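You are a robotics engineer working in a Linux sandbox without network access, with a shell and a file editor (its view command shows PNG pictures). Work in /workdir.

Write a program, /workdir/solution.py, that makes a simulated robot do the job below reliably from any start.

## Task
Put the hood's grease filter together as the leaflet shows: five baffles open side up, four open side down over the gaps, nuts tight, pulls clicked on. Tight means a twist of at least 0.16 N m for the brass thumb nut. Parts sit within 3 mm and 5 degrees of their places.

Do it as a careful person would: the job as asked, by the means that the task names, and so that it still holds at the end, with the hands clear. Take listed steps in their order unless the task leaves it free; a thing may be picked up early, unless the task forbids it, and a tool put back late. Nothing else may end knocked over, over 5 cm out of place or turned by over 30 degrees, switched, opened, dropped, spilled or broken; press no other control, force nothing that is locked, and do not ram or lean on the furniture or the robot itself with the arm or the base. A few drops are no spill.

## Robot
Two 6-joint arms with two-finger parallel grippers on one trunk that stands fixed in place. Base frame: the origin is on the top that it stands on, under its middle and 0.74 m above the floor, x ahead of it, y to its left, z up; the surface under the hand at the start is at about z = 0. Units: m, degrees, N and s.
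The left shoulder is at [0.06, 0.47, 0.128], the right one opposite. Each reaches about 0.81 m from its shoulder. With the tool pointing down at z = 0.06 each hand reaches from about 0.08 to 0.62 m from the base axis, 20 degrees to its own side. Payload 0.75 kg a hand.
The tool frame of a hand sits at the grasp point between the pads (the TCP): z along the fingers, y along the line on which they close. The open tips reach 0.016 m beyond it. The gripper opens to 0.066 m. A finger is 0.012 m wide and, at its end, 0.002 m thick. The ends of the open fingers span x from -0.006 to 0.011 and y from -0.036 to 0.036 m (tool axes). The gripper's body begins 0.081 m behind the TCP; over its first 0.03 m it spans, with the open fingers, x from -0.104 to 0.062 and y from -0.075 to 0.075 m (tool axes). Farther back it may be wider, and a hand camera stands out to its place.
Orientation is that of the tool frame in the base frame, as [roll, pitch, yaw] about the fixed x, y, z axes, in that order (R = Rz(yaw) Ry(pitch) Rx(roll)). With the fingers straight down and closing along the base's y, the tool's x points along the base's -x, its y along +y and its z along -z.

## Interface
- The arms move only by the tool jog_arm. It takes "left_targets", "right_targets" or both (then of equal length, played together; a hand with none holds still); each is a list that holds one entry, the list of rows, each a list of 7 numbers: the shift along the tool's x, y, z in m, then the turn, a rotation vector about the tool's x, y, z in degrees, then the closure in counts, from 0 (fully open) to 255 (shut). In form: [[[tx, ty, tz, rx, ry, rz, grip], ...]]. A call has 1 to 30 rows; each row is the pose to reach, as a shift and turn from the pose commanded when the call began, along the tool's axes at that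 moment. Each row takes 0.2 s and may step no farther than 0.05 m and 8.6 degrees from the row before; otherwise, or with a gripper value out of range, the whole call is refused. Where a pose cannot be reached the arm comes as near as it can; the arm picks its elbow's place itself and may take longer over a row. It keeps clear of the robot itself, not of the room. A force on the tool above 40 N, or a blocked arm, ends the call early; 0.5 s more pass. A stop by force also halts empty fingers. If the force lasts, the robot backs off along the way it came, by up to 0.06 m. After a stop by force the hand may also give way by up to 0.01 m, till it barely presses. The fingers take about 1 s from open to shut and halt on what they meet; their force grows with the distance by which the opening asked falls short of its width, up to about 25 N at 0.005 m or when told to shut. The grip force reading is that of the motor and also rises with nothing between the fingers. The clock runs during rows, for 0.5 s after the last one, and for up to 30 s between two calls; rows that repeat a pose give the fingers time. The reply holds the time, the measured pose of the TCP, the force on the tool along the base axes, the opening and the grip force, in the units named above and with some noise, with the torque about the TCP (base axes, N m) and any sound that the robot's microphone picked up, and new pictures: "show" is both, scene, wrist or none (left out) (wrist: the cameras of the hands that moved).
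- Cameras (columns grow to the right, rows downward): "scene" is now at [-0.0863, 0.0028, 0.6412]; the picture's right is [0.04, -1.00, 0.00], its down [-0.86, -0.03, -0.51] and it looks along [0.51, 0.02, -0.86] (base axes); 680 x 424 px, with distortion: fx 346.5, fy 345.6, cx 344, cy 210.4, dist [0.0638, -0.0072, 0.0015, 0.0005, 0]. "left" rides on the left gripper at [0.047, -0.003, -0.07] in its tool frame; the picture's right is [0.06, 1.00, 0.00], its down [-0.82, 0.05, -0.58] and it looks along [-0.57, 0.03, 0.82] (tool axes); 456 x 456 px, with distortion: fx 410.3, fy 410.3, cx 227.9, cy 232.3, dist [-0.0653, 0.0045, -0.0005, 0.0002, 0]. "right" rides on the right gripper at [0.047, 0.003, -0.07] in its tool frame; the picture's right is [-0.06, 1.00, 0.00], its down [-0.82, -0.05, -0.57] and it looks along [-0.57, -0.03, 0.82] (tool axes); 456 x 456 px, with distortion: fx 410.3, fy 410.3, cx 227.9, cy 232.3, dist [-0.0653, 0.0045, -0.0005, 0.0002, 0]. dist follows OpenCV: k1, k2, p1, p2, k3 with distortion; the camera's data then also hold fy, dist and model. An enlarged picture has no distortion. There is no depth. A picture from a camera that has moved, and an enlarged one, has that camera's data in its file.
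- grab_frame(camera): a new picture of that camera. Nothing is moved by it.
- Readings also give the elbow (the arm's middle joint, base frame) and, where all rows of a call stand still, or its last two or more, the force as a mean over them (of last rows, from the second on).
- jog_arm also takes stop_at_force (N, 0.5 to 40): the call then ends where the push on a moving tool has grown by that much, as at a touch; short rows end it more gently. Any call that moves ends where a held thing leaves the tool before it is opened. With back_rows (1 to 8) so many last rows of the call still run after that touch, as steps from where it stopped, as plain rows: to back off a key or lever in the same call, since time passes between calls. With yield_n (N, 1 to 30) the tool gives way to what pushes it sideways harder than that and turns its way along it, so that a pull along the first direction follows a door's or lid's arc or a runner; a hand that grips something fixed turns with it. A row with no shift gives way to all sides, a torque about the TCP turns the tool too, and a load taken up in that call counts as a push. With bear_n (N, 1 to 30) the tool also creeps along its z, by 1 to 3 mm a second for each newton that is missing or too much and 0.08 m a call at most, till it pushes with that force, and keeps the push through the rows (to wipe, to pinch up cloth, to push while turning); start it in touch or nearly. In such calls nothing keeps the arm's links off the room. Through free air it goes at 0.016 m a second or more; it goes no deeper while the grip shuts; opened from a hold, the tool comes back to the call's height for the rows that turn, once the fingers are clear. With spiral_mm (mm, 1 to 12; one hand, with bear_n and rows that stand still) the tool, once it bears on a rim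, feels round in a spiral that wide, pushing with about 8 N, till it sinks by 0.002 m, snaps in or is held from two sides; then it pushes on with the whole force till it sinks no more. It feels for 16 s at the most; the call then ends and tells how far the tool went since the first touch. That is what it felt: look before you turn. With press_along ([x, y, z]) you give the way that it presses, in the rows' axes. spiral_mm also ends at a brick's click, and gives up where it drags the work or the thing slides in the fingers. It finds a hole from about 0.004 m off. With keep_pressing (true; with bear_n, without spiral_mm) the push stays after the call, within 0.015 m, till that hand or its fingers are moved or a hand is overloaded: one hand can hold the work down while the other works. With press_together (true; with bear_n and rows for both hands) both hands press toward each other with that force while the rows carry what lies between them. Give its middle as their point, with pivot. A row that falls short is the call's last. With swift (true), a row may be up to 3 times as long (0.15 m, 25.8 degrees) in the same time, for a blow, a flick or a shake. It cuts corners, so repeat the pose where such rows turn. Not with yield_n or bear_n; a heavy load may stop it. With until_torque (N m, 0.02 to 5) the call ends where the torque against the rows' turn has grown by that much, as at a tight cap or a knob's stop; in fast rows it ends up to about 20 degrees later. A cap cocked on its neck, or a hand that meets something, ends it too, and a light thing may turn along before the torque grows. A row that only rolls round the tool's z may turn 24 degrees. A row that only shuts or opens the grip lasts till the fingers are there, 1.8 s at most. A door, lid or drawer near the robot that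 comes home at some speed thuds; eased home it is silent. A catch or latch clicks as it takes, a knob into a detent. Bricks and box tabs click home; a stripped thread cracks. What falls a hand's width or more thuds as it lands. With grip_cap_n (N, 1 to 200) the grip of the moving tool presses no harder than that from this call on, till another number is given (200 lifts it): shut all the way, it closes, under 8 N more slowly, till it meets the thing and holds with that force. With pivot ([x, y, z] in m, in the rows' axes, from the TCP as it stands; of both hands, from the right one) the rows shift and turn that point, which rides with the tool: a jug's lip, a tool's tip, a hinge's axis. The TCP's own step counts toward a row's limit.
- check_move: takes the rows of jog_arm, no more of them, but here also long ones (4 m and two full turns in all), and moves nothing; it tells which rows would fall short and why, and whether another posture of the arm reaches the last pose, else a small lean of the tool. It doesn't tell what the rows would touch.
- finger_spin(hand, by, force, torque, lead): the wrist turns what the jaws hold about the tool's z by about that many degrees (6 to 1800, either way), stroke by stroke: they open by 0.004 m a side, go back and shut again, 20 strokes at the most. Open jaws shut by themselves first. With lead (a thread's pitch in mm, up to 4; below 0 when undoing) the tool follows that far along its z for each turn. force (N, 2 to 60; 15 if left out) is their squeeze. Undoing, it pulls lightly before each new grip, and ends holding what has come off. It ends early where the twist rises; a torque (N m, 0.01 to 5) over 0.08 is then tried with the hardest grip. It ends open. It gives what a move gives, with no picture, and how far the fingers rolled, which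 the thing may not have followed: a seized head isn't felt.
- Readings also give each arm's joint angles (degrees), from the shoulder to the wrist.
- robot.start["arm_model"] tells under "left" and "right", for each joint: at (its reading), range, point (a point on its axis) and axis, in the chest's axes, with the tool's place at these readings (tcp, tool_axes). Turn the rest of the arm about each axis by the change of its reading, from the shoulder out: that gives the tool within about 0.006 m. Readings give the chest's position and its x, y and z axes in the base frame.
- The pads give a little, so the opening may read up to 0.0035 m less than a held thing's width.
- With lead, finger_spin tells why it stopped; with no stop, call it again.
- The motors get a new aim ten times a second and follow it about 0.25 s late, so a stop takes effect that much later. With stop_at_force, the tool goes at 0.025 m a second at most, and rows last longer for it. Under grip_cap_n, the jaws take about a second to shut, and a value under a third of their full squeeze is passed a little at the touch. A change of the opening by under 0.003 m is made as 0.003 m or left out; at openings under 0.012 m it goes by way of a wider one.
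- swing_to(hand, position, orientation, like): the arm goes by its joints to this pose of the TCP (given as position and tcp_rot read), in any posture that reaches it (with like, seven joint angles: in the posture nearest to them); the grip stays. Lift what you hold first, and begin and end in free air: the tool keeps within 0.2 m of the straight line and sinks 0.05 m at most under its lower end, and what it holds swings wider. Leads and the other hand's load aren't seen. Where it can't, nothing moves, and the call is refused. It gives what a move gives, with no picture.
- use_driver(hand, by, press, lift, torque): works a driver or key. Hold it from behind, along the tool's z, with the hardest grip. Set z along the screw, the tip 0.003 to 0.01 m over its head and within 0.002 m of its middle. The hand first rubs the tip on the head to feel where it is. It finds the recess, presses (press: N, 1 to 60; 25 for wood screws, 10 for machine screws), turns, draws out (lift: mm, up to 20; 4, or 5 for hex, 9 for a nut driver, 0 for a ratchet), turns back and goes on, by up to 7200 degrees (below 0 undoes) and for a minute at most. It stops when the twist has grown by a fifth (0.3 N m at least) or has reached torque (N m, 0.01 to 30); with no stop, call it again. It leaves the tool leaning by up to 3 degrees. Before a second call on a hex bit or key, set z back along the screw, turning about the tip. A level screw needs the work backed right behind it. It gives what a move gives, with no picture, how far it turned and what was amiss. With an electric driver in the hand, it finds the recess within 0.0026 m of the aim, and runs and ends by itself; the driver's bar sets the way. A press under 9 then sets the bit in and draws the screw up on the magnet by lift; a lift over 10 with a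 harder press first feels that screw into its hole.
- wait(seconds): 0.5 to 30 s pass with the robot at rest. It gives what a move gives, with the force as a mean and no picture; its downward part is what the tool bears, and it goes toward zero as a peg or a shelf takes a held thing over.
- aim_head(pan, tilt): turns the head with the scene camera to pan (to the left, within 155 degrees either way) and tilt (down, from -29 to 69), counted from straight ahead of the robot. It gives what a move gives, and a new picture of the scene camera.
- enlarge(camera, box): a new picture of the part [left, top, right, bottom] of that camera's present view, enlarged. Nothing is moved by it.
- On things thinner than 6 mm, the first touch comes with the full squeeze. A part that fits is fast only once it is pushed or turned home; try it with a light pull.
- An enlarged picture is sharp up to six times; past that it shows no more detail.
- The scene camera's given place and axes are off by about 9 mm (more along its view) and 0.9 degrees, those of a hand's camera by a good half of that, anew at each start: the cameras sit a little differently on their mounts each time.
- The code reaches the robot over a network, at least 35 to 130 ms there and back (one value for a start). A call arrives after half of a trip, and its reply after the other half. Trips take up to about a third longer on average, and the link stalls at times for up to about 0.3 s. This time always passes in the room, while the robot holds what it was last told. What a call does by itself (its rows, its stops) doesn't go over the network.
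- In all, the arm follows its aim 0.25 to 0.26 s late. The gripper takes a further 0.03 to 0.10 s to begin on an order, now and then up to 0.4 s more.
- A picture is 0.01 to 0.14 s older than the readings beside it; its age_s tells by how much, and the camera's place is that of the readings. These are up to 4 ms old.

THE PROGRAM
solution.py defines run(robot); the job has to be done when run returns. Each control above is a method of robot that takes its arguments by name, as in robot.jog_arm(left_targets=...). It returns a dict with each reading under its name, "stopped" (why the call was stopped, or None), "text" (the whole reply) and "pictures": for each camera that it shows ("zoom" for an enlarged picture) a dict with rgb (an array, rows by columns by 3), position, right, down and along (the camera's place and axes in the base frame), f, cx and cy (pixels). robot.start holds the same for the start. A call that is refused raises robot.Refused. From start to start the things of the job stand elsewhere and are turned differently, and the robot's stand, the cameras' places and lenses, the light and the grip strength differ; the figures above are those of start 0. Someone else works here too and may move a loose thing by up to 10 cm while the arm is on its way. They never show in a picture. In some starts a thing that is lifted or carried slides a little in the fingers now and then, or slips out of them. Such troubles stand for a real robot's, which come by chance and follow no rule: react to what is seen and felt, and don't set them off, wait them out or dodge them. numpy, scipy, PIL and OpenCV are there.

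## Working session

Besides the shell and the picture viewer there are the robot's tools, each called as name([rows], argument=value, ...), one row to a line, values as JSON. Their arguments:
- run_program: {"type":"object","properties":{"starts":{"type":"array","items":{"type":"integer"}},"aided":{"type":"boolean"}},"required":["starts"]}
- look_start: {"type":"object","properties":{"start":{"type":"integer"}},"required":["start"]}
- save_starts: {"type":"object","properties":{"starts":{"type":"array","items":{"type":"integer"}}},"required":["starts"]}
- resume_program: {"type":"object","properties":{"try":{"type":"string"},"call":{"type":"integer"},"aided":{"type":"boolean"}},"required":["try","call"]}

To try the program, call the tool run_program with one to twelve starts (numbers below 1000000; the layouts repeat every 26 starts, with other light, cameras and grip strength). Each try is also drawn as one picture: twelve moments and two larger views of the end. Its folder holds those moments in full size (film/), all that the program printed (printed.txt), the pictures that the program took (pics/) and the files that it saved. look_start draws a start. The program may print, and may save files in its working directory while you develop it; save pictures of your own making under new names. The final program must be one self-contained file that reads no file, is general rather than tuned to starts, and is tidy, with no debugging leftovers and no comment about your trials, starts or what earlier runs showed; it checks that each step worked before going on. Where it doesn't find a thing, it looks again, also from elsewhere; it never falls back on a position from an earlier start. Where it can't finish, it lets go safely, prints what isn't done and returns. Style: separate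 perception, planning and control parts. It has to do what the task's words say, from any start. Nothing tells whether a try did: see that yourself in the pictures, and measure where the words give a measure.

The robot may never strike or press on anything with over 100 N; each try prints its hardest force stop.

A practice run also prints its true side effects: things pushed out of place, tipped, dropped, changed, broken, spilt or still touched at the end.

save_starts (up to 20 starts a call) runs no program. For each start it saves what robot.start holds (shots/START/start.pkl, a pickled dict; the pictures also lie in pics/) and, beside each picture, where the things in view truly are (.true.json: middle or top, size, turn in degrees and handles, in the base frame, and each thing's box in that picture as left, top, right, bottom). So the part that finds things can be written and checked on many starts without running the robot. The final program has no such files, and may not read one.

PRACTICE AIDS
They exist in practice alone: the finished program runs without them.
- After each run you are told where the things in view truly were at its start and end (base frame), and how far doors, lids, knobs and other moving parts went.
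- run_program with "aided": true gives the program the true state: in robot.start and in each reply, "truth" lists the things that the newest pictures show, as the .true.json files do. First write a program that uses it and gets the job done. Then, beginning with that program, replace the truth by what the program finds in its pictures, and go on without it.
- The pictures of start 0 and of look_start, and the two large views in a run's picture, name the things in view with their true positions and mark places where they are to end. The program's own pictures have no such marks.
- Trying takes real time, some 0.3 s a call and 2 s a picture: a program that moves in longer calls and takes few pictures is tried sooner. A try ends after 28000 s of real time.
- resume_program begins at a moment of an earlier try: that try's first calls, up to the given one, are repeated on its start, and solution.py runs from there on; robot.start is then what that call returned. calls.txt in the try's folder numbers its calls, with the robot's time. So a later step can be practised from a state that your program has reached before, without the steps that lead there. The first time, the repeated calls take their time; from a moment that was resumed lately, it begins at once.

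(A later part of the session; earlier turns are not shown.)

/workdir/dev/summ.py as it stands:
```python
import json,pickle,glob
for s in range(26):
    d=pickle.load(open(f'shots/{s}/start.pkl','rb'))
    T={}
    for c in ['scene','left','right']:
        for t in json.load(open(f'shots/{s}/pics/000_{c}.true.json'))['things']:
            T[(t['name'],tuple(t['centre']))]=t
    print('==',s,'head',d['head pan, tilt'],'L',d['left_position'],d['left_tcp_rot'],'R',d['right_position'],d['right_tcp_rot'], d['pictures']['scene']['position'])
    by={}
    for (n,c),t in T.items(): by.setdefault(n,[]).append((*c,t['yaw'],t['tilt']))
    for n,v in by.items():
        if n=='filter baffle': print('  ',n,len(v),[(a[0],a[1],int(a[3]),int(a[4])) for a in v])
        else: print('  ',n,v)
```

```bash
cd /workdir && python dev/summ.py | cut -c1-420; ls runs/004_start1/pics runs/005_start0/pics runs/006_start0/pics | grep png | tr '\n' ' '
```

```text
== 0 head [2.2, 59.4] L [0.3448, 0.0727, 0.2176] [179.3, -0.5, 179.7] R [0.2919, -0.2009, 0.3039] [-179.5, -0.3, -179.8] [-0.0863  0.0028  0.6412]
   filter frame [(0.37, 0.07, 0.025, -90.0, 0)]
   filter baffle 9 [(0.33, 0.511, 90, 180), (0.33, 0.453, 90, 180), (0.33, 0.395, -90, 0), (0.33, 0.337, 90, 180), (0.33, 0.279, -90, 0), (0.323, -0.12, 90, 180), (0.323, -0.176, -90, 0), (0.323, -0.232, 90, 180), (0.324, -0.288, 90, 180)]
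   blue clamp bar [(0.493, 0.395, 0.021, -90.0, 0), (0.486, -0.245, 0.021, -90.0, 0)]
   black pull [(0.39, -0.34, 0.023, 90.0, 0), (0.071, -0.299, 0.014, -29.0, 0)]
   brass thumb nut [(0.279, -0.489, 0.007, -25.0, 0), (0.115, -0.09, 0.007, -2.0, 0)]
== 1 head [-17.7, 45.7] L [0.3965, 0.471, 0.2763] [-180.0, -0.7, -179.9] R [0.3047, -0.3656, 0.2816] [-179.6, -0.5, -179.9] [-0.0746 -0.0272  0.6608]
   filter frame [(0.37, -0.13, 0.025, -90.0, 0)]
   filter baffle 9 [(0.33, 0.311, 90, 180), (0.33, 0.253, 90, 180), (0.33, 0.195, -90, 0), (0.33, 0.137, 90, 180), (0.33, 0.079, -90, 0), (0.33, -0.329, 90, 180), (0.33, -0.385, -90, 0), (0.33, -0.441, 90, 180), (0.33, -0.497, 90, 180)]
   blue clamp bar [(0.493, 0.195, 0.021, -90.0, 0), (0.493, -0.455, 0.021, -90.0, 0)]
   black pull [(0.396, -0.549, 0.023, 90.0, 0), (0.288, -0.654, 0.014, 52.0, 0)]
   brass thumb nut [(0.209, -0.563, 0.011, 142.0, 56), (0.134, -0.307, 0.007, -162.0, 0)]
== 2 head [2.9, 59.4] L [0.3448, 0.0722, 0.2178] [179.3, -0.6, 179.7] R [0.2927, -0.1982, 0.3079] [-179.6, -0.5, -179.7] [-0.0863  0.0037  0.6412]
   filter frame [(0.37, 0.07, 0.025, -90.0, 0)]
   filter baffle 9 [(0.33, 0.511, 90, 180), (0.33, 0.453, 90, 180), (0.33, 0.395, -90, 0), (0.33, 0.337, 90, 180), (0.33, 0.279, -90, 0), (0.33, -0.129, 90, 180), (0.092, -0.199, 0, 0), (0.33, -0.241, 90, 180), (0.33, -0.297, 90, 180)]
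   blue clamp bar [(0.493, 0.395, 0.021, -90.0, 0), (0.493, -0.255, 0.021, -90.0, 0)]
   black pull [(0.396, -0.349, 0.023, 90.0, 0), (0.293, -0.383, 0.023, -72.0, 0)]
   brass thumb nut [(0.61, -0.249, 0.007, 144.0, 0), (0.225, -0.437, 0.007, 141.0, 0)]
== 3 head [-2.1, 54.4] L [0.3357, 0.1071, 0.2176] [179.2, -0.6, 179.7] R [0.365, -0.2016, 0.2185] [-179.4, -0.6, -179.7] [-0.0799 -0.0029  0.648 ]
   filter frame [(0.382, 0.069, 0.025, -89.0, 0)]
   filter baffle 9 [(0.33, 0.511, 90, 180), (0.33, 0.453, 90, 180), (0.33, 0.395, -90, 0), (0.33, 0.337, 90, 180), (0.33, 0.279, -90, 0), (0.33, -0.129, 90, 180), (0.33, -0.185, -90, 0), (0.33, -0.241, 90, 180), (0.33, -0.297, 90, 180)]
   blue clamp bar [(0.493, 0.395, 0.021, -90.0, 0), (0.493, -0.255, 0.021, -90.0, 0)]
   black pull [(0.396, -0.349, 0.023, 90.0, 0), (0.561, -0.337, 0.014, -159.0, 0)]
   brass thumb nut [(0.225, -0.396, 0.016, 157.0, 0), (0.41, -0.459, 0.007, 110.0, 0)]
== 4 head [-9.0, 60.5] L [0.3955, 0.4697, 0.2032] [179.9, -0.8, 179.7] R [0.2761, -0.3145, 0.3498] [-179.5, -0.6, -179.9] [-0.0885 -0.0113  0.6398]
   filter frame [(0.33, -0.037, 0.025, -88.0, 0)]
   filter baffle 9 [(0.28, 0.411, 90, 180), (0.28, 0.353, 90, 180), (0.28, 0.295, -90, 0), (0.28, 0.237, 90, 180), (0.28, 0.179, -90, 0), (0.28, -0.229, 90, 180), (0.28, -0.285, -90, 0), (0.28, -0.341, 90, 180), (0.28, -0.397, 90, 180)]
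   blue clamp bar [(0.443, 0.295, 0.021, -90.0, 0), (0.443, -0.355, 0.021, -90.0, 0)]
   black pull [(0.346, -0.449, 0.023, 90.0, 0), (0.518, -0.315, 0.014, 8.0, 0)]
   brass thumb nut [(0.24, -0.57, 0.007, -103.0, 0), (0.383, -0.6, 0.007, 169.0, 0)]
== 5 head [2.4, 64.0] L [0.3508, 0.0365, 0.2171] [179.2, -0.5, 179.7] R [0.353, -0.3134, 0.2406] [-179.6, -0.7, -179.8] [-0.0925  0.0028  0.6356]
   filter frame [(0.378, 0.078, 0.025, -93.0, 0)]
   filter baffle 9 [(0.33, 0.511, 90, 180), (0.33, 0.453, 90, 180), (0.33, 0.395, -90, 0), (0.33, 0.337, 90, 180), (0.33, 0.279, -90, 0), (0.33, -0.129, 90, 180), (0.33, -0.185, -90, 0), (0.33, -0.241, 90, 180), (0.33, -0.297, 90, 180)]
   blue clamp bar [(0.493, 0.395, 0.021, -90.0, 0), (0.493, -0.255, 0.021, -90.0, 0)]
   black pull [(0.396, -0.349, 0.023, 90.0, 0), (0.434, -0.502, 0.014, -106.0, 0)]
   brass thumb nut [(0.172, -0.076, 0.007, 177.0, 0), (0.169, -0.34, 0.007, -90.0, 0)]
== 6 head [-4.8, 57.4] L [0.3444, 0.073, 0.2179] [179.3, -0.5, 179.7] R [0.3386, -0.2445, 0.2556] [-179.5, -0.6, -179.8] [-0.0837 -0.0065  0.644 ]
   filter frame [(0.37, 0.07, 0.025, -90.0, 0)]
   filter baffle 9 [(0.33, 0.511, 90, 180), (0.33, 0.453, 90, 180), (0.33, 0.395, -90, 0), (0.33, 0.337, 90, 180), (0.33, 0.279, -90, 0), (0.33, -0.129, 90, 180), (0.33, -0.185, -90, 0), (0.33, -0.241, 90, 180), (0.33, -0.297, 90, 180)]
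   blue clamp bar [(0.493, 0.395, 0.021, -90.0, 0), (0.493, -0.255, 0.021, -90.0, 0)]
   black pull [(0.396, -0.349, 0.023, 90.0, 0), (0.064, -0.308, 0.014, 31.0, 0)]
   brass thumb nut [(0.4, -0.487, 0.007, -45.0, 0), (0.579, -0.403, 0.007, 178.0, 0)]
== 7 head [-8.8, 45.2] L [0.2879, -0.0031, 0.2165] [179.1, -0.4, 179.7] R [0.2922, -0.2998, 0.3291] [-179.5, -0.5, -179.9] [-0.0708 -0.0139  0.6617]
   filter frame [(0.37, 0.02, 0.025, -90.0, 0)]
   filter baffle 9 [(0.33, 0.461, 90, 180), (0.33, 0.403, 90, 180), (0.33, 0.345, -90, 0), (0.33, 0.287, 90, 180), (0.33, 0.229, -90, 0), (0.33, -0.179, 90, 180), (0.33, -0.235, -90, 0), (0.33, -0.291, 90, 180), (0.33, -0.347, 90, 180)]
   blue clamp bar [(0.493, 0.345, 0.021, -90.0, 0), (0.493, -0.305, 0.021, -90.0, 0)]
   black pull [(0.396, -0.399, 0.023, 90.0, 0), (0.504, -0.501, 0.014, -176.0, 0)]
   brass thumb nut [(0.342, -0.452, 0.016, -50.0, 0), (0.31, -0.532, 0.007, -86.0, 0)]
== 8 head [-3.0, 50.7] L [0.336, 0.1056, 0.2419] [179.3, -0.6, 179.7] R [0.3179, -0.1528, 0.2455] [-179.3, -0.5, -179.7] [-0.0756 -0.0044  0.6534]
   filter frame [(0.379, 0.064, 0.025, -90.0, 0)]
   filter baffle 9 [(0.33, 0.511, 90, 180), (0.33, 0.453, 90, 180), (0.33, 0.395, -90, 0), (0.33, 0.337, 90, 180), (0.33, 0.279, -90, 0), (0.33, -0.129, 90, 180), (0.129, -0.193, 159, 0), (0.33, -0.241, 90, 180), (0.33, -0.297, 90, 180)]
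   blue clamp bar [(0.493, 0.395, 0.021, -90.0, 0), (0.493, -0.255, 0.021, -90.0, 0)]
   black pull [(0.396, -0.349, 0.023, 90.0, 0), (0.363, -0.463, 0.014, -69.0, 0)]
   brass thumb nut [(0.258, -0.477, 0.007, -21.0, 0), (0.506, -0.464, 0.007, 153.0, 0)]
== 9 head [-11.0, 60.7] L [0.3964, 0.4697, 0.2917] [179.9, -0.8, 179.8] R [0.3303, -0.441, 0.2954] [-179.8, -0.7, -179.9] [-0.0892 -0.0137  0.6396]
   filter frame [(0.37, -0.13, 0.025, -90.0, 0)]
   filter baffle 9 [(0.33, 0.311, 90, 180), (0.33, 0.253, 90, 180), (0.388, 0.438, -74, 0), (0.33, 0.137, 90, 180), (0.33, 0.079, -90, 0), (0.33, -0.329, 90, 180), (0.33, -0.385, -90, 0), (0.33, -0.441, 90, 180), (0.33, -0.497, 90, 180)]
   blue clamp bar [(0.493, 0.195, 0.021, -90.0, 0), (0.493, -0.455, 0.021, -90.0, 0)]
   black pull [(0.396, -0.549, 0.023, 90.0, 0), (0.583, -0.656, 0.014, 51.0, 0)]
   brass thumb nut [(0.068, -0.316, 0.007, -50.0, 0), (0.393, -0.651, 0.007, -87.0, 0)]
== 10 head [5.8, 52.1] L [0.285, 0.0408, 0.2616] [179.0, -0.5, 179.7] R [0.2903, -0.2012, 0.2762] [-179.5, -0.5, -179.8] [-0.0776  0.0083  0.6513]
   filter frame [(0.37, 0.07, 0.025, -90.0, 0)]
   filter baffle 9 [(0.33, 0.511, 90, 180), (0.33, 0.453, 90, 180), (0.33, 0.395, -90, 0), (0.33, 0.337, 90, 180), (0.33, 0.279, -90, 0), (0.33, -0.129, 90, 180), (0.161, -0.218, 179, 0), (0.33, -0.241, 90, 180), (0.33, -0.297, 90, 180)]
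   blue clamp bar [(0.493, 0.395, 0.021, -90.0, 0), (0.493, -0.255, 0.021, -90.0, 0)]
   black pull [(0.396, -0.349, 0.023, 90.0, 0), (0.195, -0.351, 0.012, 90.0, 90)]
   brass thumb nut [(0.437, -0.511, 0.007, -163.0, 0), (0.297, -0.436, 0.007, -47.0, 0)]
== 11 head [-3.5, 58.0] L [0.2878, 0.015, 0.2166] [179.0, -0.4, 179.7] R [0.2694, -0.2286, 0.3235] [-179.5, -0.6, -179.8] [-0.0845 -0.0046  0.6431]
   filter frame [(0.37, 0.07, 0.025, -90.0, 0)]
   filter baffle 9 [(0.33, 0.511, 90, 180), (0.33, 0.453, 90, 180), (0.33, 0.395, -90, 0), (0.33, 0.337, 90, 180), (0.33, 0.279, -90, 0), (0.33, -0.129, 90, 180), (0.29, -0.178, 92, 0), (0.33, -0.241, 90, 180), (0.33, -0.297, 90, 180)]
   blue clamp bar [(0.493, 0.395, 0.021, -90.0, 0), (0.493, -0.255, 0.021, -90.0, 0)]
   black pull [(0.396, -0.349, 0.023, 90.0, 0), (0.377, -0.452, 0.014, -122.0, 0)]
   brass thumb nut [(0.626, -0.342, 0.007, 49.0, 0), (0.166, -0.347, 0.007, -5.0, 0)]
== 12 head [1.0, 57.8] L [0.3484, 0.0538, 0.217] [179.3, -0.5, 179.7] R [0.2959, -0.1928, 0.2644] [-179.5, -0.5, -179.7] [-0.0842  0.0012  0.6433]
   filter frame [(0.37, 0.07, 0.025, -90.0, 0)]
   filter baffle 9 [(0.33, 0.511, 90, 180), (0.33, 0.453, 90, 180), (0.33, 0.395, -90, 0), (0.33, 0.337, 90, 180), (0.33, 0.279, -90, 0), (0.33, -0.129, 90, 180), (0.33, -0.185, -90, 0), (0.33, -0.241, 90, 180), (0.33, -0.297, 90, 180)]
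   blue clamp bar [(0.493, 0.395, 0.021, -90.0, 0), (0.493, -0.255, 0.021, -90.0, 0)]
   black pull [(0.396, -0.349, 0.023, 90.0, 0), (0.266, -0.469, 0.014, -161.0, 180)]
   brass thumb nut [(0.306, -0.511, 0.007, -143.0, 0), (0.156, -0.368, 0.007, -98.0, 0)]
== 13 head [-7.9, 60.3] L [0.3961, 0.4712, 0.2502] [179.9, -0.8, 180.0] R [0.3536, -0.4561, 0.2556] [180.0, -0.6, -179.9] [-0.088  -0.01    0.6401]
   filter frame [(0.373, -0.018, 0.025, -91.0, 0)]
   filter baffle 9 [(0.33, 0.411, 90, 180), (0.33, 0.353, 90, 180), (0.33, 0.295, -90, 0), (0.33, 0.237, 90, 180), (0.33, 0.179, -90, 0), (0.33, -0.229, 90, 180), (0.33, -0.285, -90, 0), (0.33, -0.341, 90, 180), (0.33, -0.397, 90, 180)]
   blue clamp bar [(0.493, 0.295, 0.021, -90.0, 0), (0.493, -0.355, 0.021, -90.0, 0)]
   black pull [(0.396, -0.449, 0.023, 90.0, 0), (0.393, -0.49, 0.023, -87.0, 0)]
   brass thumb nut [(0.201, -0.544, 0.007, -176.0, 0), (0.064, -0.292, 0.007, -1.0, 0)]
== 14 head [-1.8, 67.1] L [0.3477, 0.0571, 0.2171] [179.3, -0.5, 179.7] R [0.3683, -0.1957, 0.2186] [-179.4, -0.6, -179.8] [-0.097  -0.002   0.6321]
   filter frame [(0.37, 0.07, 0.025, -90.0, 0)]
   filter baffle 9 [(0.33, 0.511, 90, 180), (0.33, 0.453, 90, 180), (0.33, 0.395, -90, 0), (0.33, 0.337, 90, 180), (0.33, 0.279, -90, 0), (0.33, -0.129, 90, 180), (0.33, -0.185, -90, 0), (0.33, -0.241, 90, 180), (0.33, -0.297, 90, 180)]
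   blue clamp bar [(0.493, 0.395, 0.021, -90.0, 0), (0.493, -0.255, 0.021, -90.0, 0)]
   black pull [(0.396, -0.349, 0.023, 90.0, 0), (0.481, -0.479, 0.014, 27.0, 0)]
   brass thumb nut [(0.378, -0.478, 0.007, -102.0, 0), (0.209, -0.402, 0.011, 149.0, 55)]
== 15 head [5.6, 61.1] L [0.3502, 0.0386, 0.217] [179.2, -0.6, 179.7] R [0.3957, -0.47, 0.2095] [-179.8, -0.7, -179.8] [-0.0888  0.007   0.6391]
   filter frame [(0.37, 0.07, 0.025, -90.0, 0)]
   filter baffle 9 [(0.33, 0.511, 90, 180), (0.33, 0.453, 90, 180), (0.33, 0.395, -90, 0), (0.33, 0.337, 90, 180), (0.33, 0.279, -90, 0), (0.33, -0.129, 90, 180), (0.33, -0.185, -90, 0), (0.33, -0.241, 90, 180), (0.33, -0.297, 90, 180)]
   blue clamp bar [(0.493, 0.395, 0.021, -90.0, 0), (0.493, -0.255, 0.021, -90.0, 0)]
   black pull [(0.396, -0.349, 0.023, 90.0, 0), (0.174, -0.419, 0.014, -137.0, 0)]
   brass thumb nut [(0.324, -0.476, 0.007, -154.0, 0), (0.588, -0.377, 0.007, -35.0, 0)]
== 16 head [7.7, 59.7] L [0.3737, 0.6516, 0.2065] [-179.2, -1.5, -179.7] R [0.2928, -0.1969, 0.2842] [-179.6, -0.6, -179.7] [-0.0873  0.0097  0.6409]
   filter frame [(0.37, 0.07, 0.025, -90.0, 0)]
   filter baffle 9 [(0.33, 0.511, 90, 180), (0.33, 0.453, 90, 180), (0.33, 0.395, -90, 0), (0.33, 0.337, 90, 180), (0.33, 0.279, -90, 0), (0.33, -0.129, 90, 180), (0.33, -0.185, -90, 0), (0.33, -0.241, 90, 180), (0.33, -0.297, 90, 180)]
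   blue clamp bar [(0.493, 0.395, 0.021, -90.0, 0), (0.493, -0.255, 0.021, -90.0, 0)]
   black pull [(0.396, -0.349, 0.023, 90.0, 0), (0.218, -0.435, 0.014, -166.0, 0)]
   brass thumb nut [(0.429, -0.462, 0.007, 131.0, 0), (0.317, -0.36, 0.016, -175.0, 0)]
== 17 head [2.9, 60.7] L [0.3489, 0.0517, 0.2171] [179.2, -0.6, 179.7] R [0.3203, -0.2683, 0.2426] [-179.5, -0.6, -179.9] [-0.0879  0.0037  0.6396]
   filter frame [(0.37, 0.07, 0.025, -90.0, 0)]
   filter baffle 9 [(0.33, 0.511, 90, 180), (0.33, 0.453, 90, 180), (0.33, 0.395, -90, 0), (0.33, 0.337, 90, 180), (0.33, 0.279, -90, 0), (0.33, -0.129, 90, 180), (0.33, -0.185, -90, 0), (0.33, -0.241, 90, 180), (0.33, -0.297, 90, 180)]
   blue clamp bar [(0.493, 0.395, 0.021, -90.0, 0), (0.493, -0.255, 0.021, -90.0, 0)]
   black pull [(0.396, -0.349, 0.023, 90.0, 0), (0.303, -0.373, 0.023, -90.0, 0)]
   brass thumb nut [(0.101, -0.074, 0.007, -67.0, 0), (0.046, -0.284, 0.007, 121.0, 0)]
== 18 head [1.8, 54.0] L [0.2874, 0.0273, 0.2597] [179.1, -0.5, 179.8] R [0.4408, -0.3296, 0.2189] [-179.6, -0.6, -179.8] [-0.0794  0.0026  0.6486]
   filter frame [(0.377, 0.076, 0.025, -87.0, 0)]
   filter baffle 9 [(0.33, 0.511, 90, 180), (0.33, 0.453, 90, 180), (0.33, 0.395, -90, 0), (0.33, 0.337, 90, 180), (0.33, 0.279, -90, 0), (0.33, -0.129, 90, 180), (0.33, -0.185, -90, 0), (0.33, -0.241, 90, 180), (0.33, -0.297, 90, 180)]
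   blue clamp bar [(0.493, 0.395, 0.021, -90.0, 0), (0.493, -0.255, 0.021, -90.0, 0)]
   black pull [(0.396, -0.349, 0.023, 90.0, 0), (0.318, -0.467, 0.014, -104.0, 0)]
   brass thumb nut [(0.438, -0.452, 0.007, -147.0, 0), (0.331, -0.343, 0.016, -90.0, 0)]
== 19 head [11.0, 56.1] L [0.3418, 0.0872, 0.244] [179.2, -0.6, 179.7] R [0.3484, -0.2285, 0.2192] [-179.7, -0.7, -179.8] [-0.0834  0.0148  0.6455]
   filter frame [(0.37, 0.07, 0.025, -90.0, 0)]
   filter baffle 9 [(0.33, 0.511, 90, 180), (0.33, 0.453, 90, 180), (0.33, 0.395, -90, 0), (0.33, 0.337, 90, 180), (0.33, 0.279, -90, 0), (0.33, -0.129, 90, 180), (0.33, -0.185, -90, 0), (0.33, -0.241, 90, 180), (0.33, -0.297, 90, 180)]
   blue clamp bar [(0.493, 0.395, 0.021, -90.0, 0), (0.493, -0.255, 0.021, -90.0, 0)]
   black pull [(0.396, -0.349, 0.023, 90.0, 0), (0.453, -0.48, 0.014, 67.0, 0)]
   brass thumb nut [(0.066, -0.156, 0.007, 77.0, 0), (0.662, -0.251, 0.007, 161.0, 0)]
== 20 head [6.6, 64.5] L [0.3419, 0.085, 0.2178] [179.3, -0.5, 179.6] R [0.3686, -0.1958, 0.2183] [-179.4, -0.6, -179.7] [-0.0936  0.0075  0.635 ]
   filter frame [(0.379, 0.072, 0.025, -93.0, 0)]
   filter baffle 9 [(0.33, 0.511, 90, 180), (0.33, 0.453, 90, 180), (0.33, 0.395, -90, 0), (0.33, 0.337, 90, 180), (0.33, 0.279, -90, 0), (0.33, -0.129, 90, 180), (0.095, -0.148, 174, 0), (0.33, -0.241, 90, 180), (0.33, -0.297, 90, 180)]
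   blue clamp bar [(0.493, 0.395, 0.021, -90.0, 0), (0.493, -0.255, 0.021, -90.0, 0)]
   black pull [(0.396, -0.349, 0.023, 90.0, 0), (0.063, -0.341, 0.014, 148.0, 0)]
   brass thumb nut [(0.307, -0.44, 0.007, -106.0, 0), (0.432, -0.51, 0.007, -155.0, 0)]
== 21 head [0.4, 52.4] L [0.287, 0.0217, 0.2175] [179.1, -0.4, 179.7] R [0.4208, -0.3269, 0.2191] [-179.8, -0.8, -179.9] [-7.750e-02  5.000e-04  6.507e-01]
   filter frame [(0.371, 0.078, 0.025, -90.0, 0)]
   filter baffle 9 [(0.33, 0.511, 90, 180), (0.33, 0.453, 90, 180), (0.33, 0.395, -90, 0), (0.33, 0.337, 90, 180), (0.585, 0.416, -172, 0), (0.325, -0.115, 90, 180), (0.325, -0.171, -90, 0), (0.325, -0.227, 90, 180), (0.325, -0.283, 90, 180)]
   blue clamp bar [(0.493, 0.395, 0.021, -90.0, 0), (0.488, -0.242, 0.021, -90.0, 0)]
   black pull [(0.391, -0.335, 0.023, 90.0, 0), (0.212, -0.434, 0.014, 166.0, 180)]
   brass thumb nut [(0.248, -0.449, 0.007, -87.0, 0), (0.261, -0.508, 0.007, 34.0, 0)]
== 22 head [-10.2, 62.4] L [0.3953, 0.471, 0.203] [180.0, -0.8, 180.0] R [0.3077, -0.3546, 0.3427] [-179.8, -0.5, -180.0] [-0.0913 -0.0124  0.6375]
   filter frame [(0.375, -0.125, 0.025, -89.0, 0)]
   filter baffle 9 [(0.33, 0.311, 90, 180), (0.33, 0.253, 90, 180), (0.607, 0.24, 21, 0), (0.33, 0.137, 90, 180), (0.33, 0.079, -90, 0), (0.33, -0.329, 90, 180), (0.33, -0.385, -90, 0), (0.33, -0.441, 90, 180), (0.33, -0.497, 90, 180)]
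   blue clamp bar [(0.493, 0.195, 0.021, -90.0, 0), (0.493, -0.455, 0.021, -90.0, 0)]
   black pull [(0.396, -0.549, 0.023, 90.0, 0), (0.445, -0.665, 0.014, 173.0, 0)]
   brass thumb nut [(0.274, -0.583, 0.016, -170.0, 0), (0.15, -0.613, 0.007, 31.0, 0)]
== 23 head [-2.3, 60.7] L [0.3462, 0.0659, 0.217] [179.2, -0.6, 179.8] R [0.3804, -0.3503, 0.292] [-179.6, -0.8, -179.9] [-0.088  -0.0029  0.6396]
   filter frame [(0.325, 0.007, 0.025, -89.0, 0)]
   filter baffle 9 [(0.28, 0.461, 90, 180), (0.28, 0.403, 90, 180), (0.28, 0.345, -90, 0), (0.28, 0.287, 90, 180), (0.28, 0.229, -90, 0), (0.28, -0.179, 90, 180), (0.28, -0.235, -90, 0), (0.28, -0.291, 90, 180), (0.28, -0.347, 90, 180)]
   blue clamp bar [(0.443, 0.345, 0.021, -90.0, 0), (0.443, -0.305, 0.021, -90.0, 0)]
   black pull [(0.346, -0.399, 0.023, 90.0, 0), (0.516, -0.357, 0.014, -55.0, 0)]
   brass thumb nut [(0.357, -0.551, 0.007, -165.0, 0), (0.468, -0.558, 0.007, -97.0, 0)]
== 24 head [-0.7, 62.4] L [0.3513, 0.0347, 0.2165] [179.1, -0.6, 179.8] R [0.3571, -0.2919, 0.2822] [-179.5, -0.7, 180.0] [-0.0903 -0.0008  0.6375]
   filter frame [(0.37, 0.02, 0.025, -90.0, 0)]
   filter baffle 9 [(0.33, 0.461, 90, 180), (0.33, 0.403, 90, 180), (0.33, 0.345, -90, 0), (0.33, 0.287, 90, 180), (0.33, 0.229, -90, 0), (0.33, -0.179, 90, 180), (0.33, -0.235, -90, 0), (0.33, -0.291, 90, 180), (0.33, -0.347, 90, 180)]
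   blue clamp bar [(0.493, 0.345, 0.021, -90.0, 0), (0.493, -0.305, 0.021, -90.0, 0)]
   black pull [(0.396, -0.399, 0.023, 90.0, 0), (0.58, -0.232, 0.014, 164.0, 0)]
   brass thumb nut [(0.182, -0.471, 0.007, 59.0, 0), (0.296, -0.448, 0.016, 7.0, 0)]
== 25 head [4.4, 59.2] L [0.2843, 0.0466, 0.2695] [179.2, -0.4, 179.7] R [0.3404, -0.2421, 0.2518] [-179.4, -0.6, -179.8] [-0.0862  0.0057  0.6415]
   filter frame [(0.386, 0.059, 0.025, -90.0, 0)]
   filter baffle 9 [(0.33, 0.511, 90, 180), (0.33, 0.453, 90, 180), (0.33, 0.395, -90, 0), (0.33, 0.337, 90, 180), (0.33, 0.279, -90, 0), (0.33, -0.129, 90, 180), (0.33, -0.185, -90, 0), (0.33, -0.241, 90, 180), (0.33, -0.297, 90, 180)]
   blue clamp bar [(0.493, 0.395, 0.021, -90.0, 0), (0.493, -0.255, 0.021, -90.0, 0)]
   black pull [(0.396, -0.349, 0.023, 90.0, 0), (0.598, -0.261, 0.014, -133.0, 0)]
   brass thumb nut [(0.354, -0.465, 0.007, -34.0, 0), (0.101, -0.108, 0.007, 72.0, 0)]
000_left.png 000_right.png 000_scene.png 001_scene.png 002_zoom.png 003_zoom.png 004_zoom.png 005_zoom.png 006_zoom.png 007_zoom.png 008_zoom.png 009_zoom.png 000_left.png 000_right.png 000_scene.png 093_left.png 094_zoom.png 095_zoom.png 096_zoom.png 097_zoom.png 098_left.png 100_zoom.png 101_zoom.png 102_zoom.png 103_zoom.png 104_left.png 105_zoom.png 106_zoom.png 107_zoom.png 108_zoom.png 109_left.png 110_zoom.png 111_zoom.png 112_zoom.png 113_zoom.png 000_left.png 000_right.png 000_scene.png 003_scene.png 004_zoom.png 005_zoom.png 006_zoom.png 007_zoom.png 008_zoom.png 009_zoom.png 010_zoom.png 011_zoom.png 012_zoom.png 013_zoom.png 014_zoom.png 016_zoom.png 019_zoom.png 023_zoom.png 028_left.png 031_left.png 035_left.png 039_left.png 043_left.png 047_left.png 050_left.png 054_left.png 058_left.png 061_left.png 065_left.png 068_left.png 072_left.png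 075_left.png 079_left.png 083_left.png 086_left.png 090_left.png 094_left.png 097_left.png 101_left.png 104_left.png 108_left.png 111_left.png 115_left.png 118_left.png 122_left.png 125_left.png 129_left.png 132_left.png 135_left.png 139_left.png 146_right.png 149_right.png 153_right.png 156_right.png 159_right.png 163_right.png 166_right.png 170_right.png 173_right.png 177_right.png 180_right.png 183_right.png 187_right.png 190_right.png 193_right.png 197_right.png 200_right.png 203_right.png 206_right.png 210_right.png 213_right.png 216_right.png 220_right.png 223_right.png 226_right.png 229_right.png 233_right.png 236_right.png 239_right.png 242_right.png 245_right.png 248_right.png 
```

```bash
cd /workdir && cat dev/mm.py dev/mont.py && python dev/mm.py dev/a.png 2 1 runs/004_start1/pics/00[2-9]_zoom.png
```

```text
import sys,cv2,numpy as np
from mont import mont
# usage: mm.py out cols scale files...
out,cols,scale=sys.argv[1],int(sys.argv[2]),float(sys.argv[3])
ims=[]
for f in sys.argv[4:]:
    im=cv2.imread(f)[...,::-1].copy()
    cv2.putText(im,f.split('/')[-1][:-4],(3,14),0,0.5,(255,0,0),1)
    ims.append(im)
mont(ims,cols,out,scale)
import pickle,sys,numpy as np,cv2
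def mont(ims,cols,out,scale=1):
    h=max(i.shape[0] for i in ims); w=max(i.shape[1] for i in ims)
    rows=(len(ims)+cols-1)//cols
    M=np.zeros((rows*h,cols*w,3),np.uint8)
    for k,i in enumerate(ims): M[k//cols*h:k//cols*h+i.shape[0],k%cols*w:k%cols*w+i.shape[1]]=i
    if scale!=1: M=cv2.resize(M,None,fx=scale,fy=scale,interpolation=cv2.INTER_CUBIC)
    cv2.imwrite(out,M[...,::-1])
if __name__=='__main__':
    for j in range(0,26,6):
        ims=[]
        for s in range(j,min(j+6,26)):
            d=pickle.load(open(f'shots/{s}/start.pkl','rb'))
            im=d['pictures']['scene']['rgb'].copy(); cv2.putText(im,str(s),(5,25),0,0.8,(255,0,0),2); ims.append(im)
        mont(ims,2,f'dev/m{j}.png')
```

View /workdir/dev/a.png

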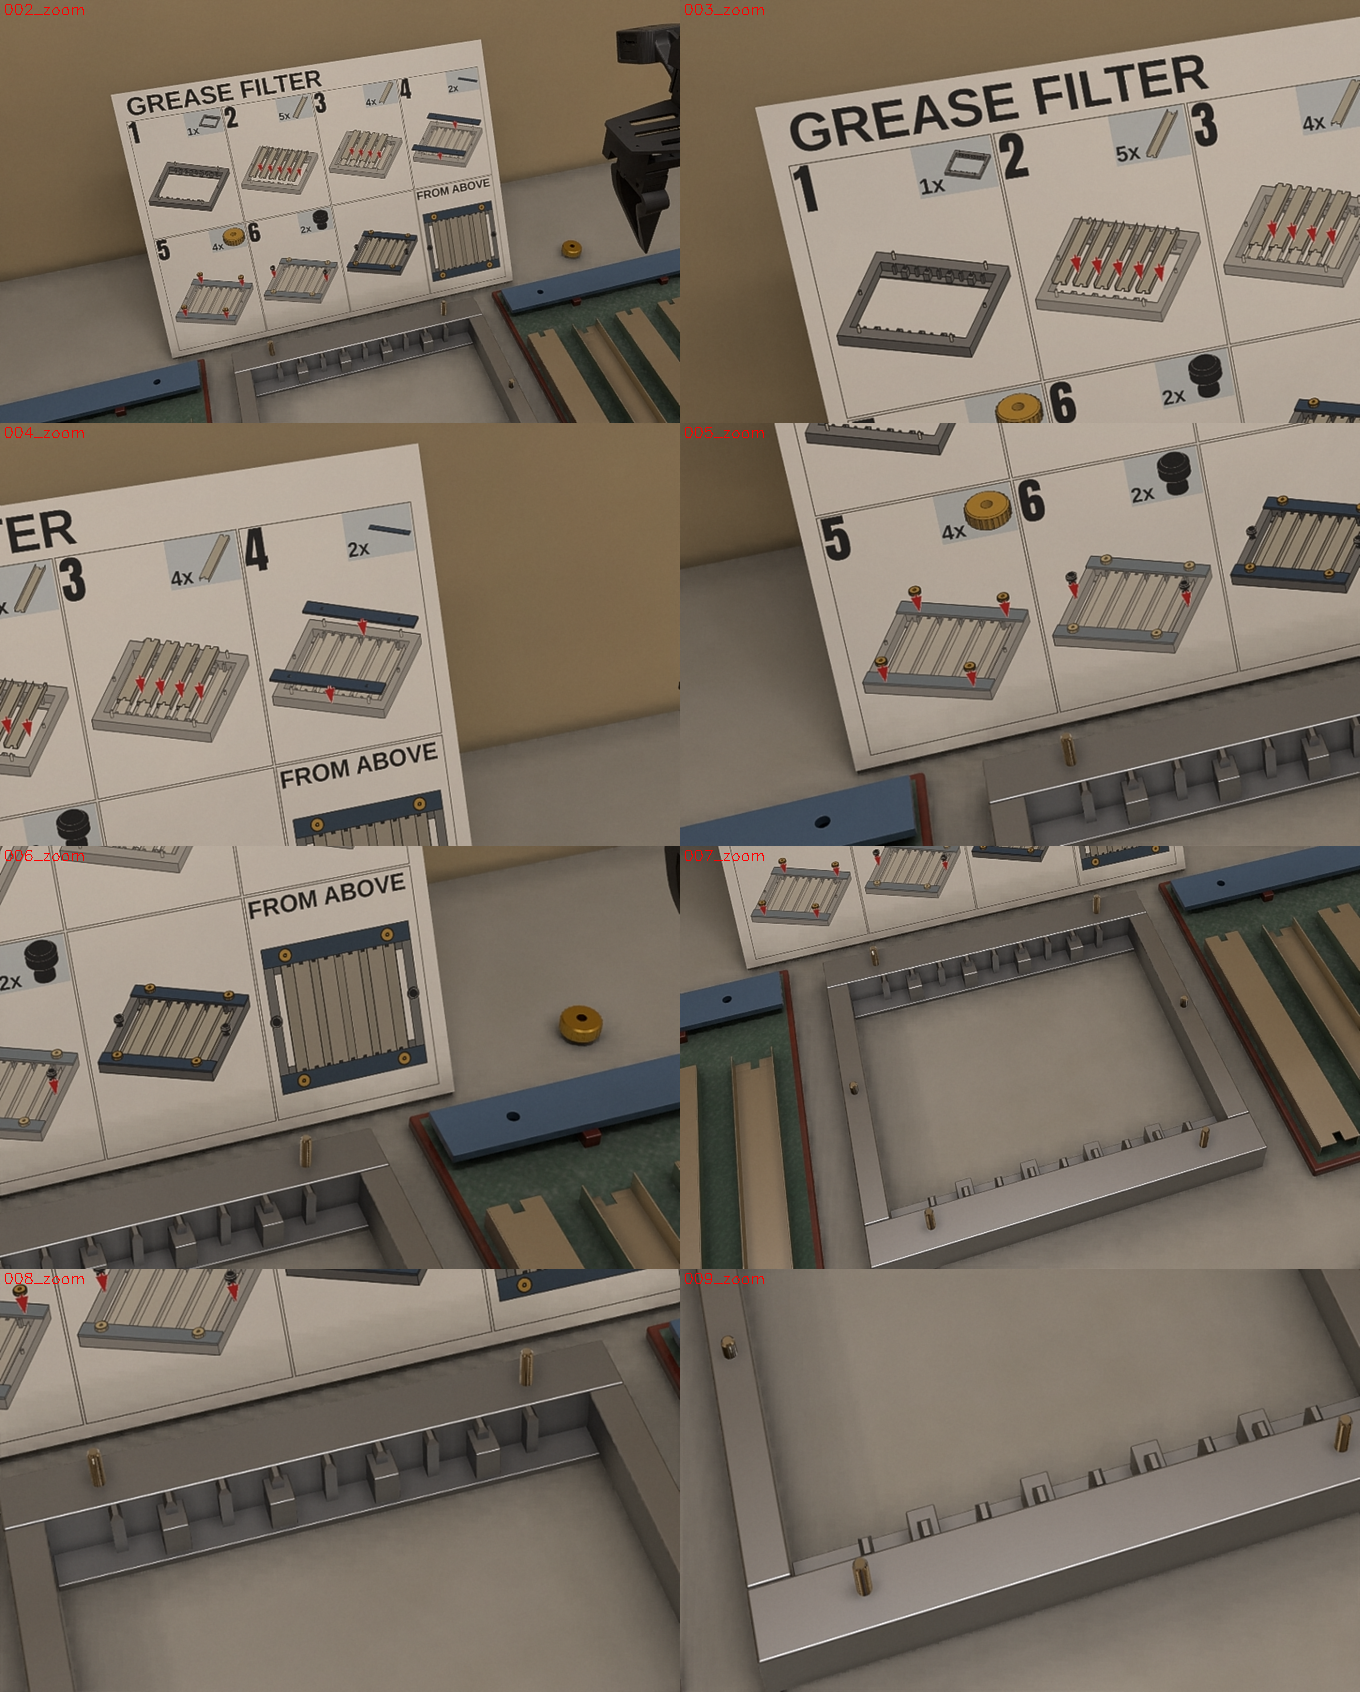

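```bash
cd /workdir && cut -c1-150 runs/012_start0/calls.txt | (head -12; echo ...; tail -8); cat runs/012_start0/printed.txt | head -30; cat dev/t2.py
```

```text
1 0.8 s swing_to
2 5.8 s jog_arm
3 6.5 s swing_to
4 10.5 s jog_arm
5 11.6 s aim_head
6 11.7 s enlarge
7 15.9 s jog_arm
8 15.9 s grab_frame
9 17.0 s jog_arm
10 17.0 s grab_frame
11 18.1 s jog_arm
12 19.8 s jog_arm
...
exec(open('/workdir/dev/load.py').read())
keep=pickle.load(open('runs/012_start0/keep.pkl','rb'))
def nut(g): return Shape([lathe([(g[0],g[1]),(g[0],g[2]),(g[3],6.5)]),lathe([(8,-6.5),(8,g[1])])],holes=[(0,0,6.5,g[4],1)],step=1)
def pull(g): return Shape([lathe([(g[0],g[1]),(g[0],g[2]),(g[3],g[4]),(4,14)]),lathe([(g[5],-14),(g[5],g[6]),(g[7],g[8])]),lathe([(g[7],g[8]),(g[7],g[1])])],step=1)
ims=[]
from scipy.optimize import minimize
for make,g,K in ((nut,[12.5,-3.5,5.5,11.6,3.2],keep[:3]),(pull,[12,1,10,9,12.5,7.7,-7,5.8,-3],keep[3:])):
    g=np.array(g,float); Vs=[View(dict(p,rgb=cv2.resize(p['rgb'],None,fx=.5,fy=.5,interpolation=cv2.INTER_AREA),f=p['f']/2,cx=p['cx']/2,cy=p['cy']/2)) for p,T in K]; dev=spread((1,1,.4),.1)
    def fits(g):
        S=make(g); return [Fit(v,S,lambda u,T=T:T@nudge(u*dev),lambda u:[]) for v,(p,T) in zip(Vs,K)]
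    def score(g):
        tot=0
        for f in fits(g):
            px,n,_=f._linearise(); o,st=f.view.edge_profiles(px,n,1); s=st[:,2]; tot+=(s/(s+.1)).mean()
        return tot
    best=score(g)
    for step in (.8,.4,.2):
        for k in range(len(g)):
            for d in (step,-step):
                while True:
                    h=g.copy(); h[k]+=d; s=score(h)
                    if s>best+1e-3: g,best=h,s
                    else: break
        print(g,best,flush=True)
    F=fits(g); print([(round(f.support,2),mmd(f.unknowns*dev)) for f in F]); ims+=[draw(f,2) for f in F]
mont(ims,3,'dev/a.png')
```

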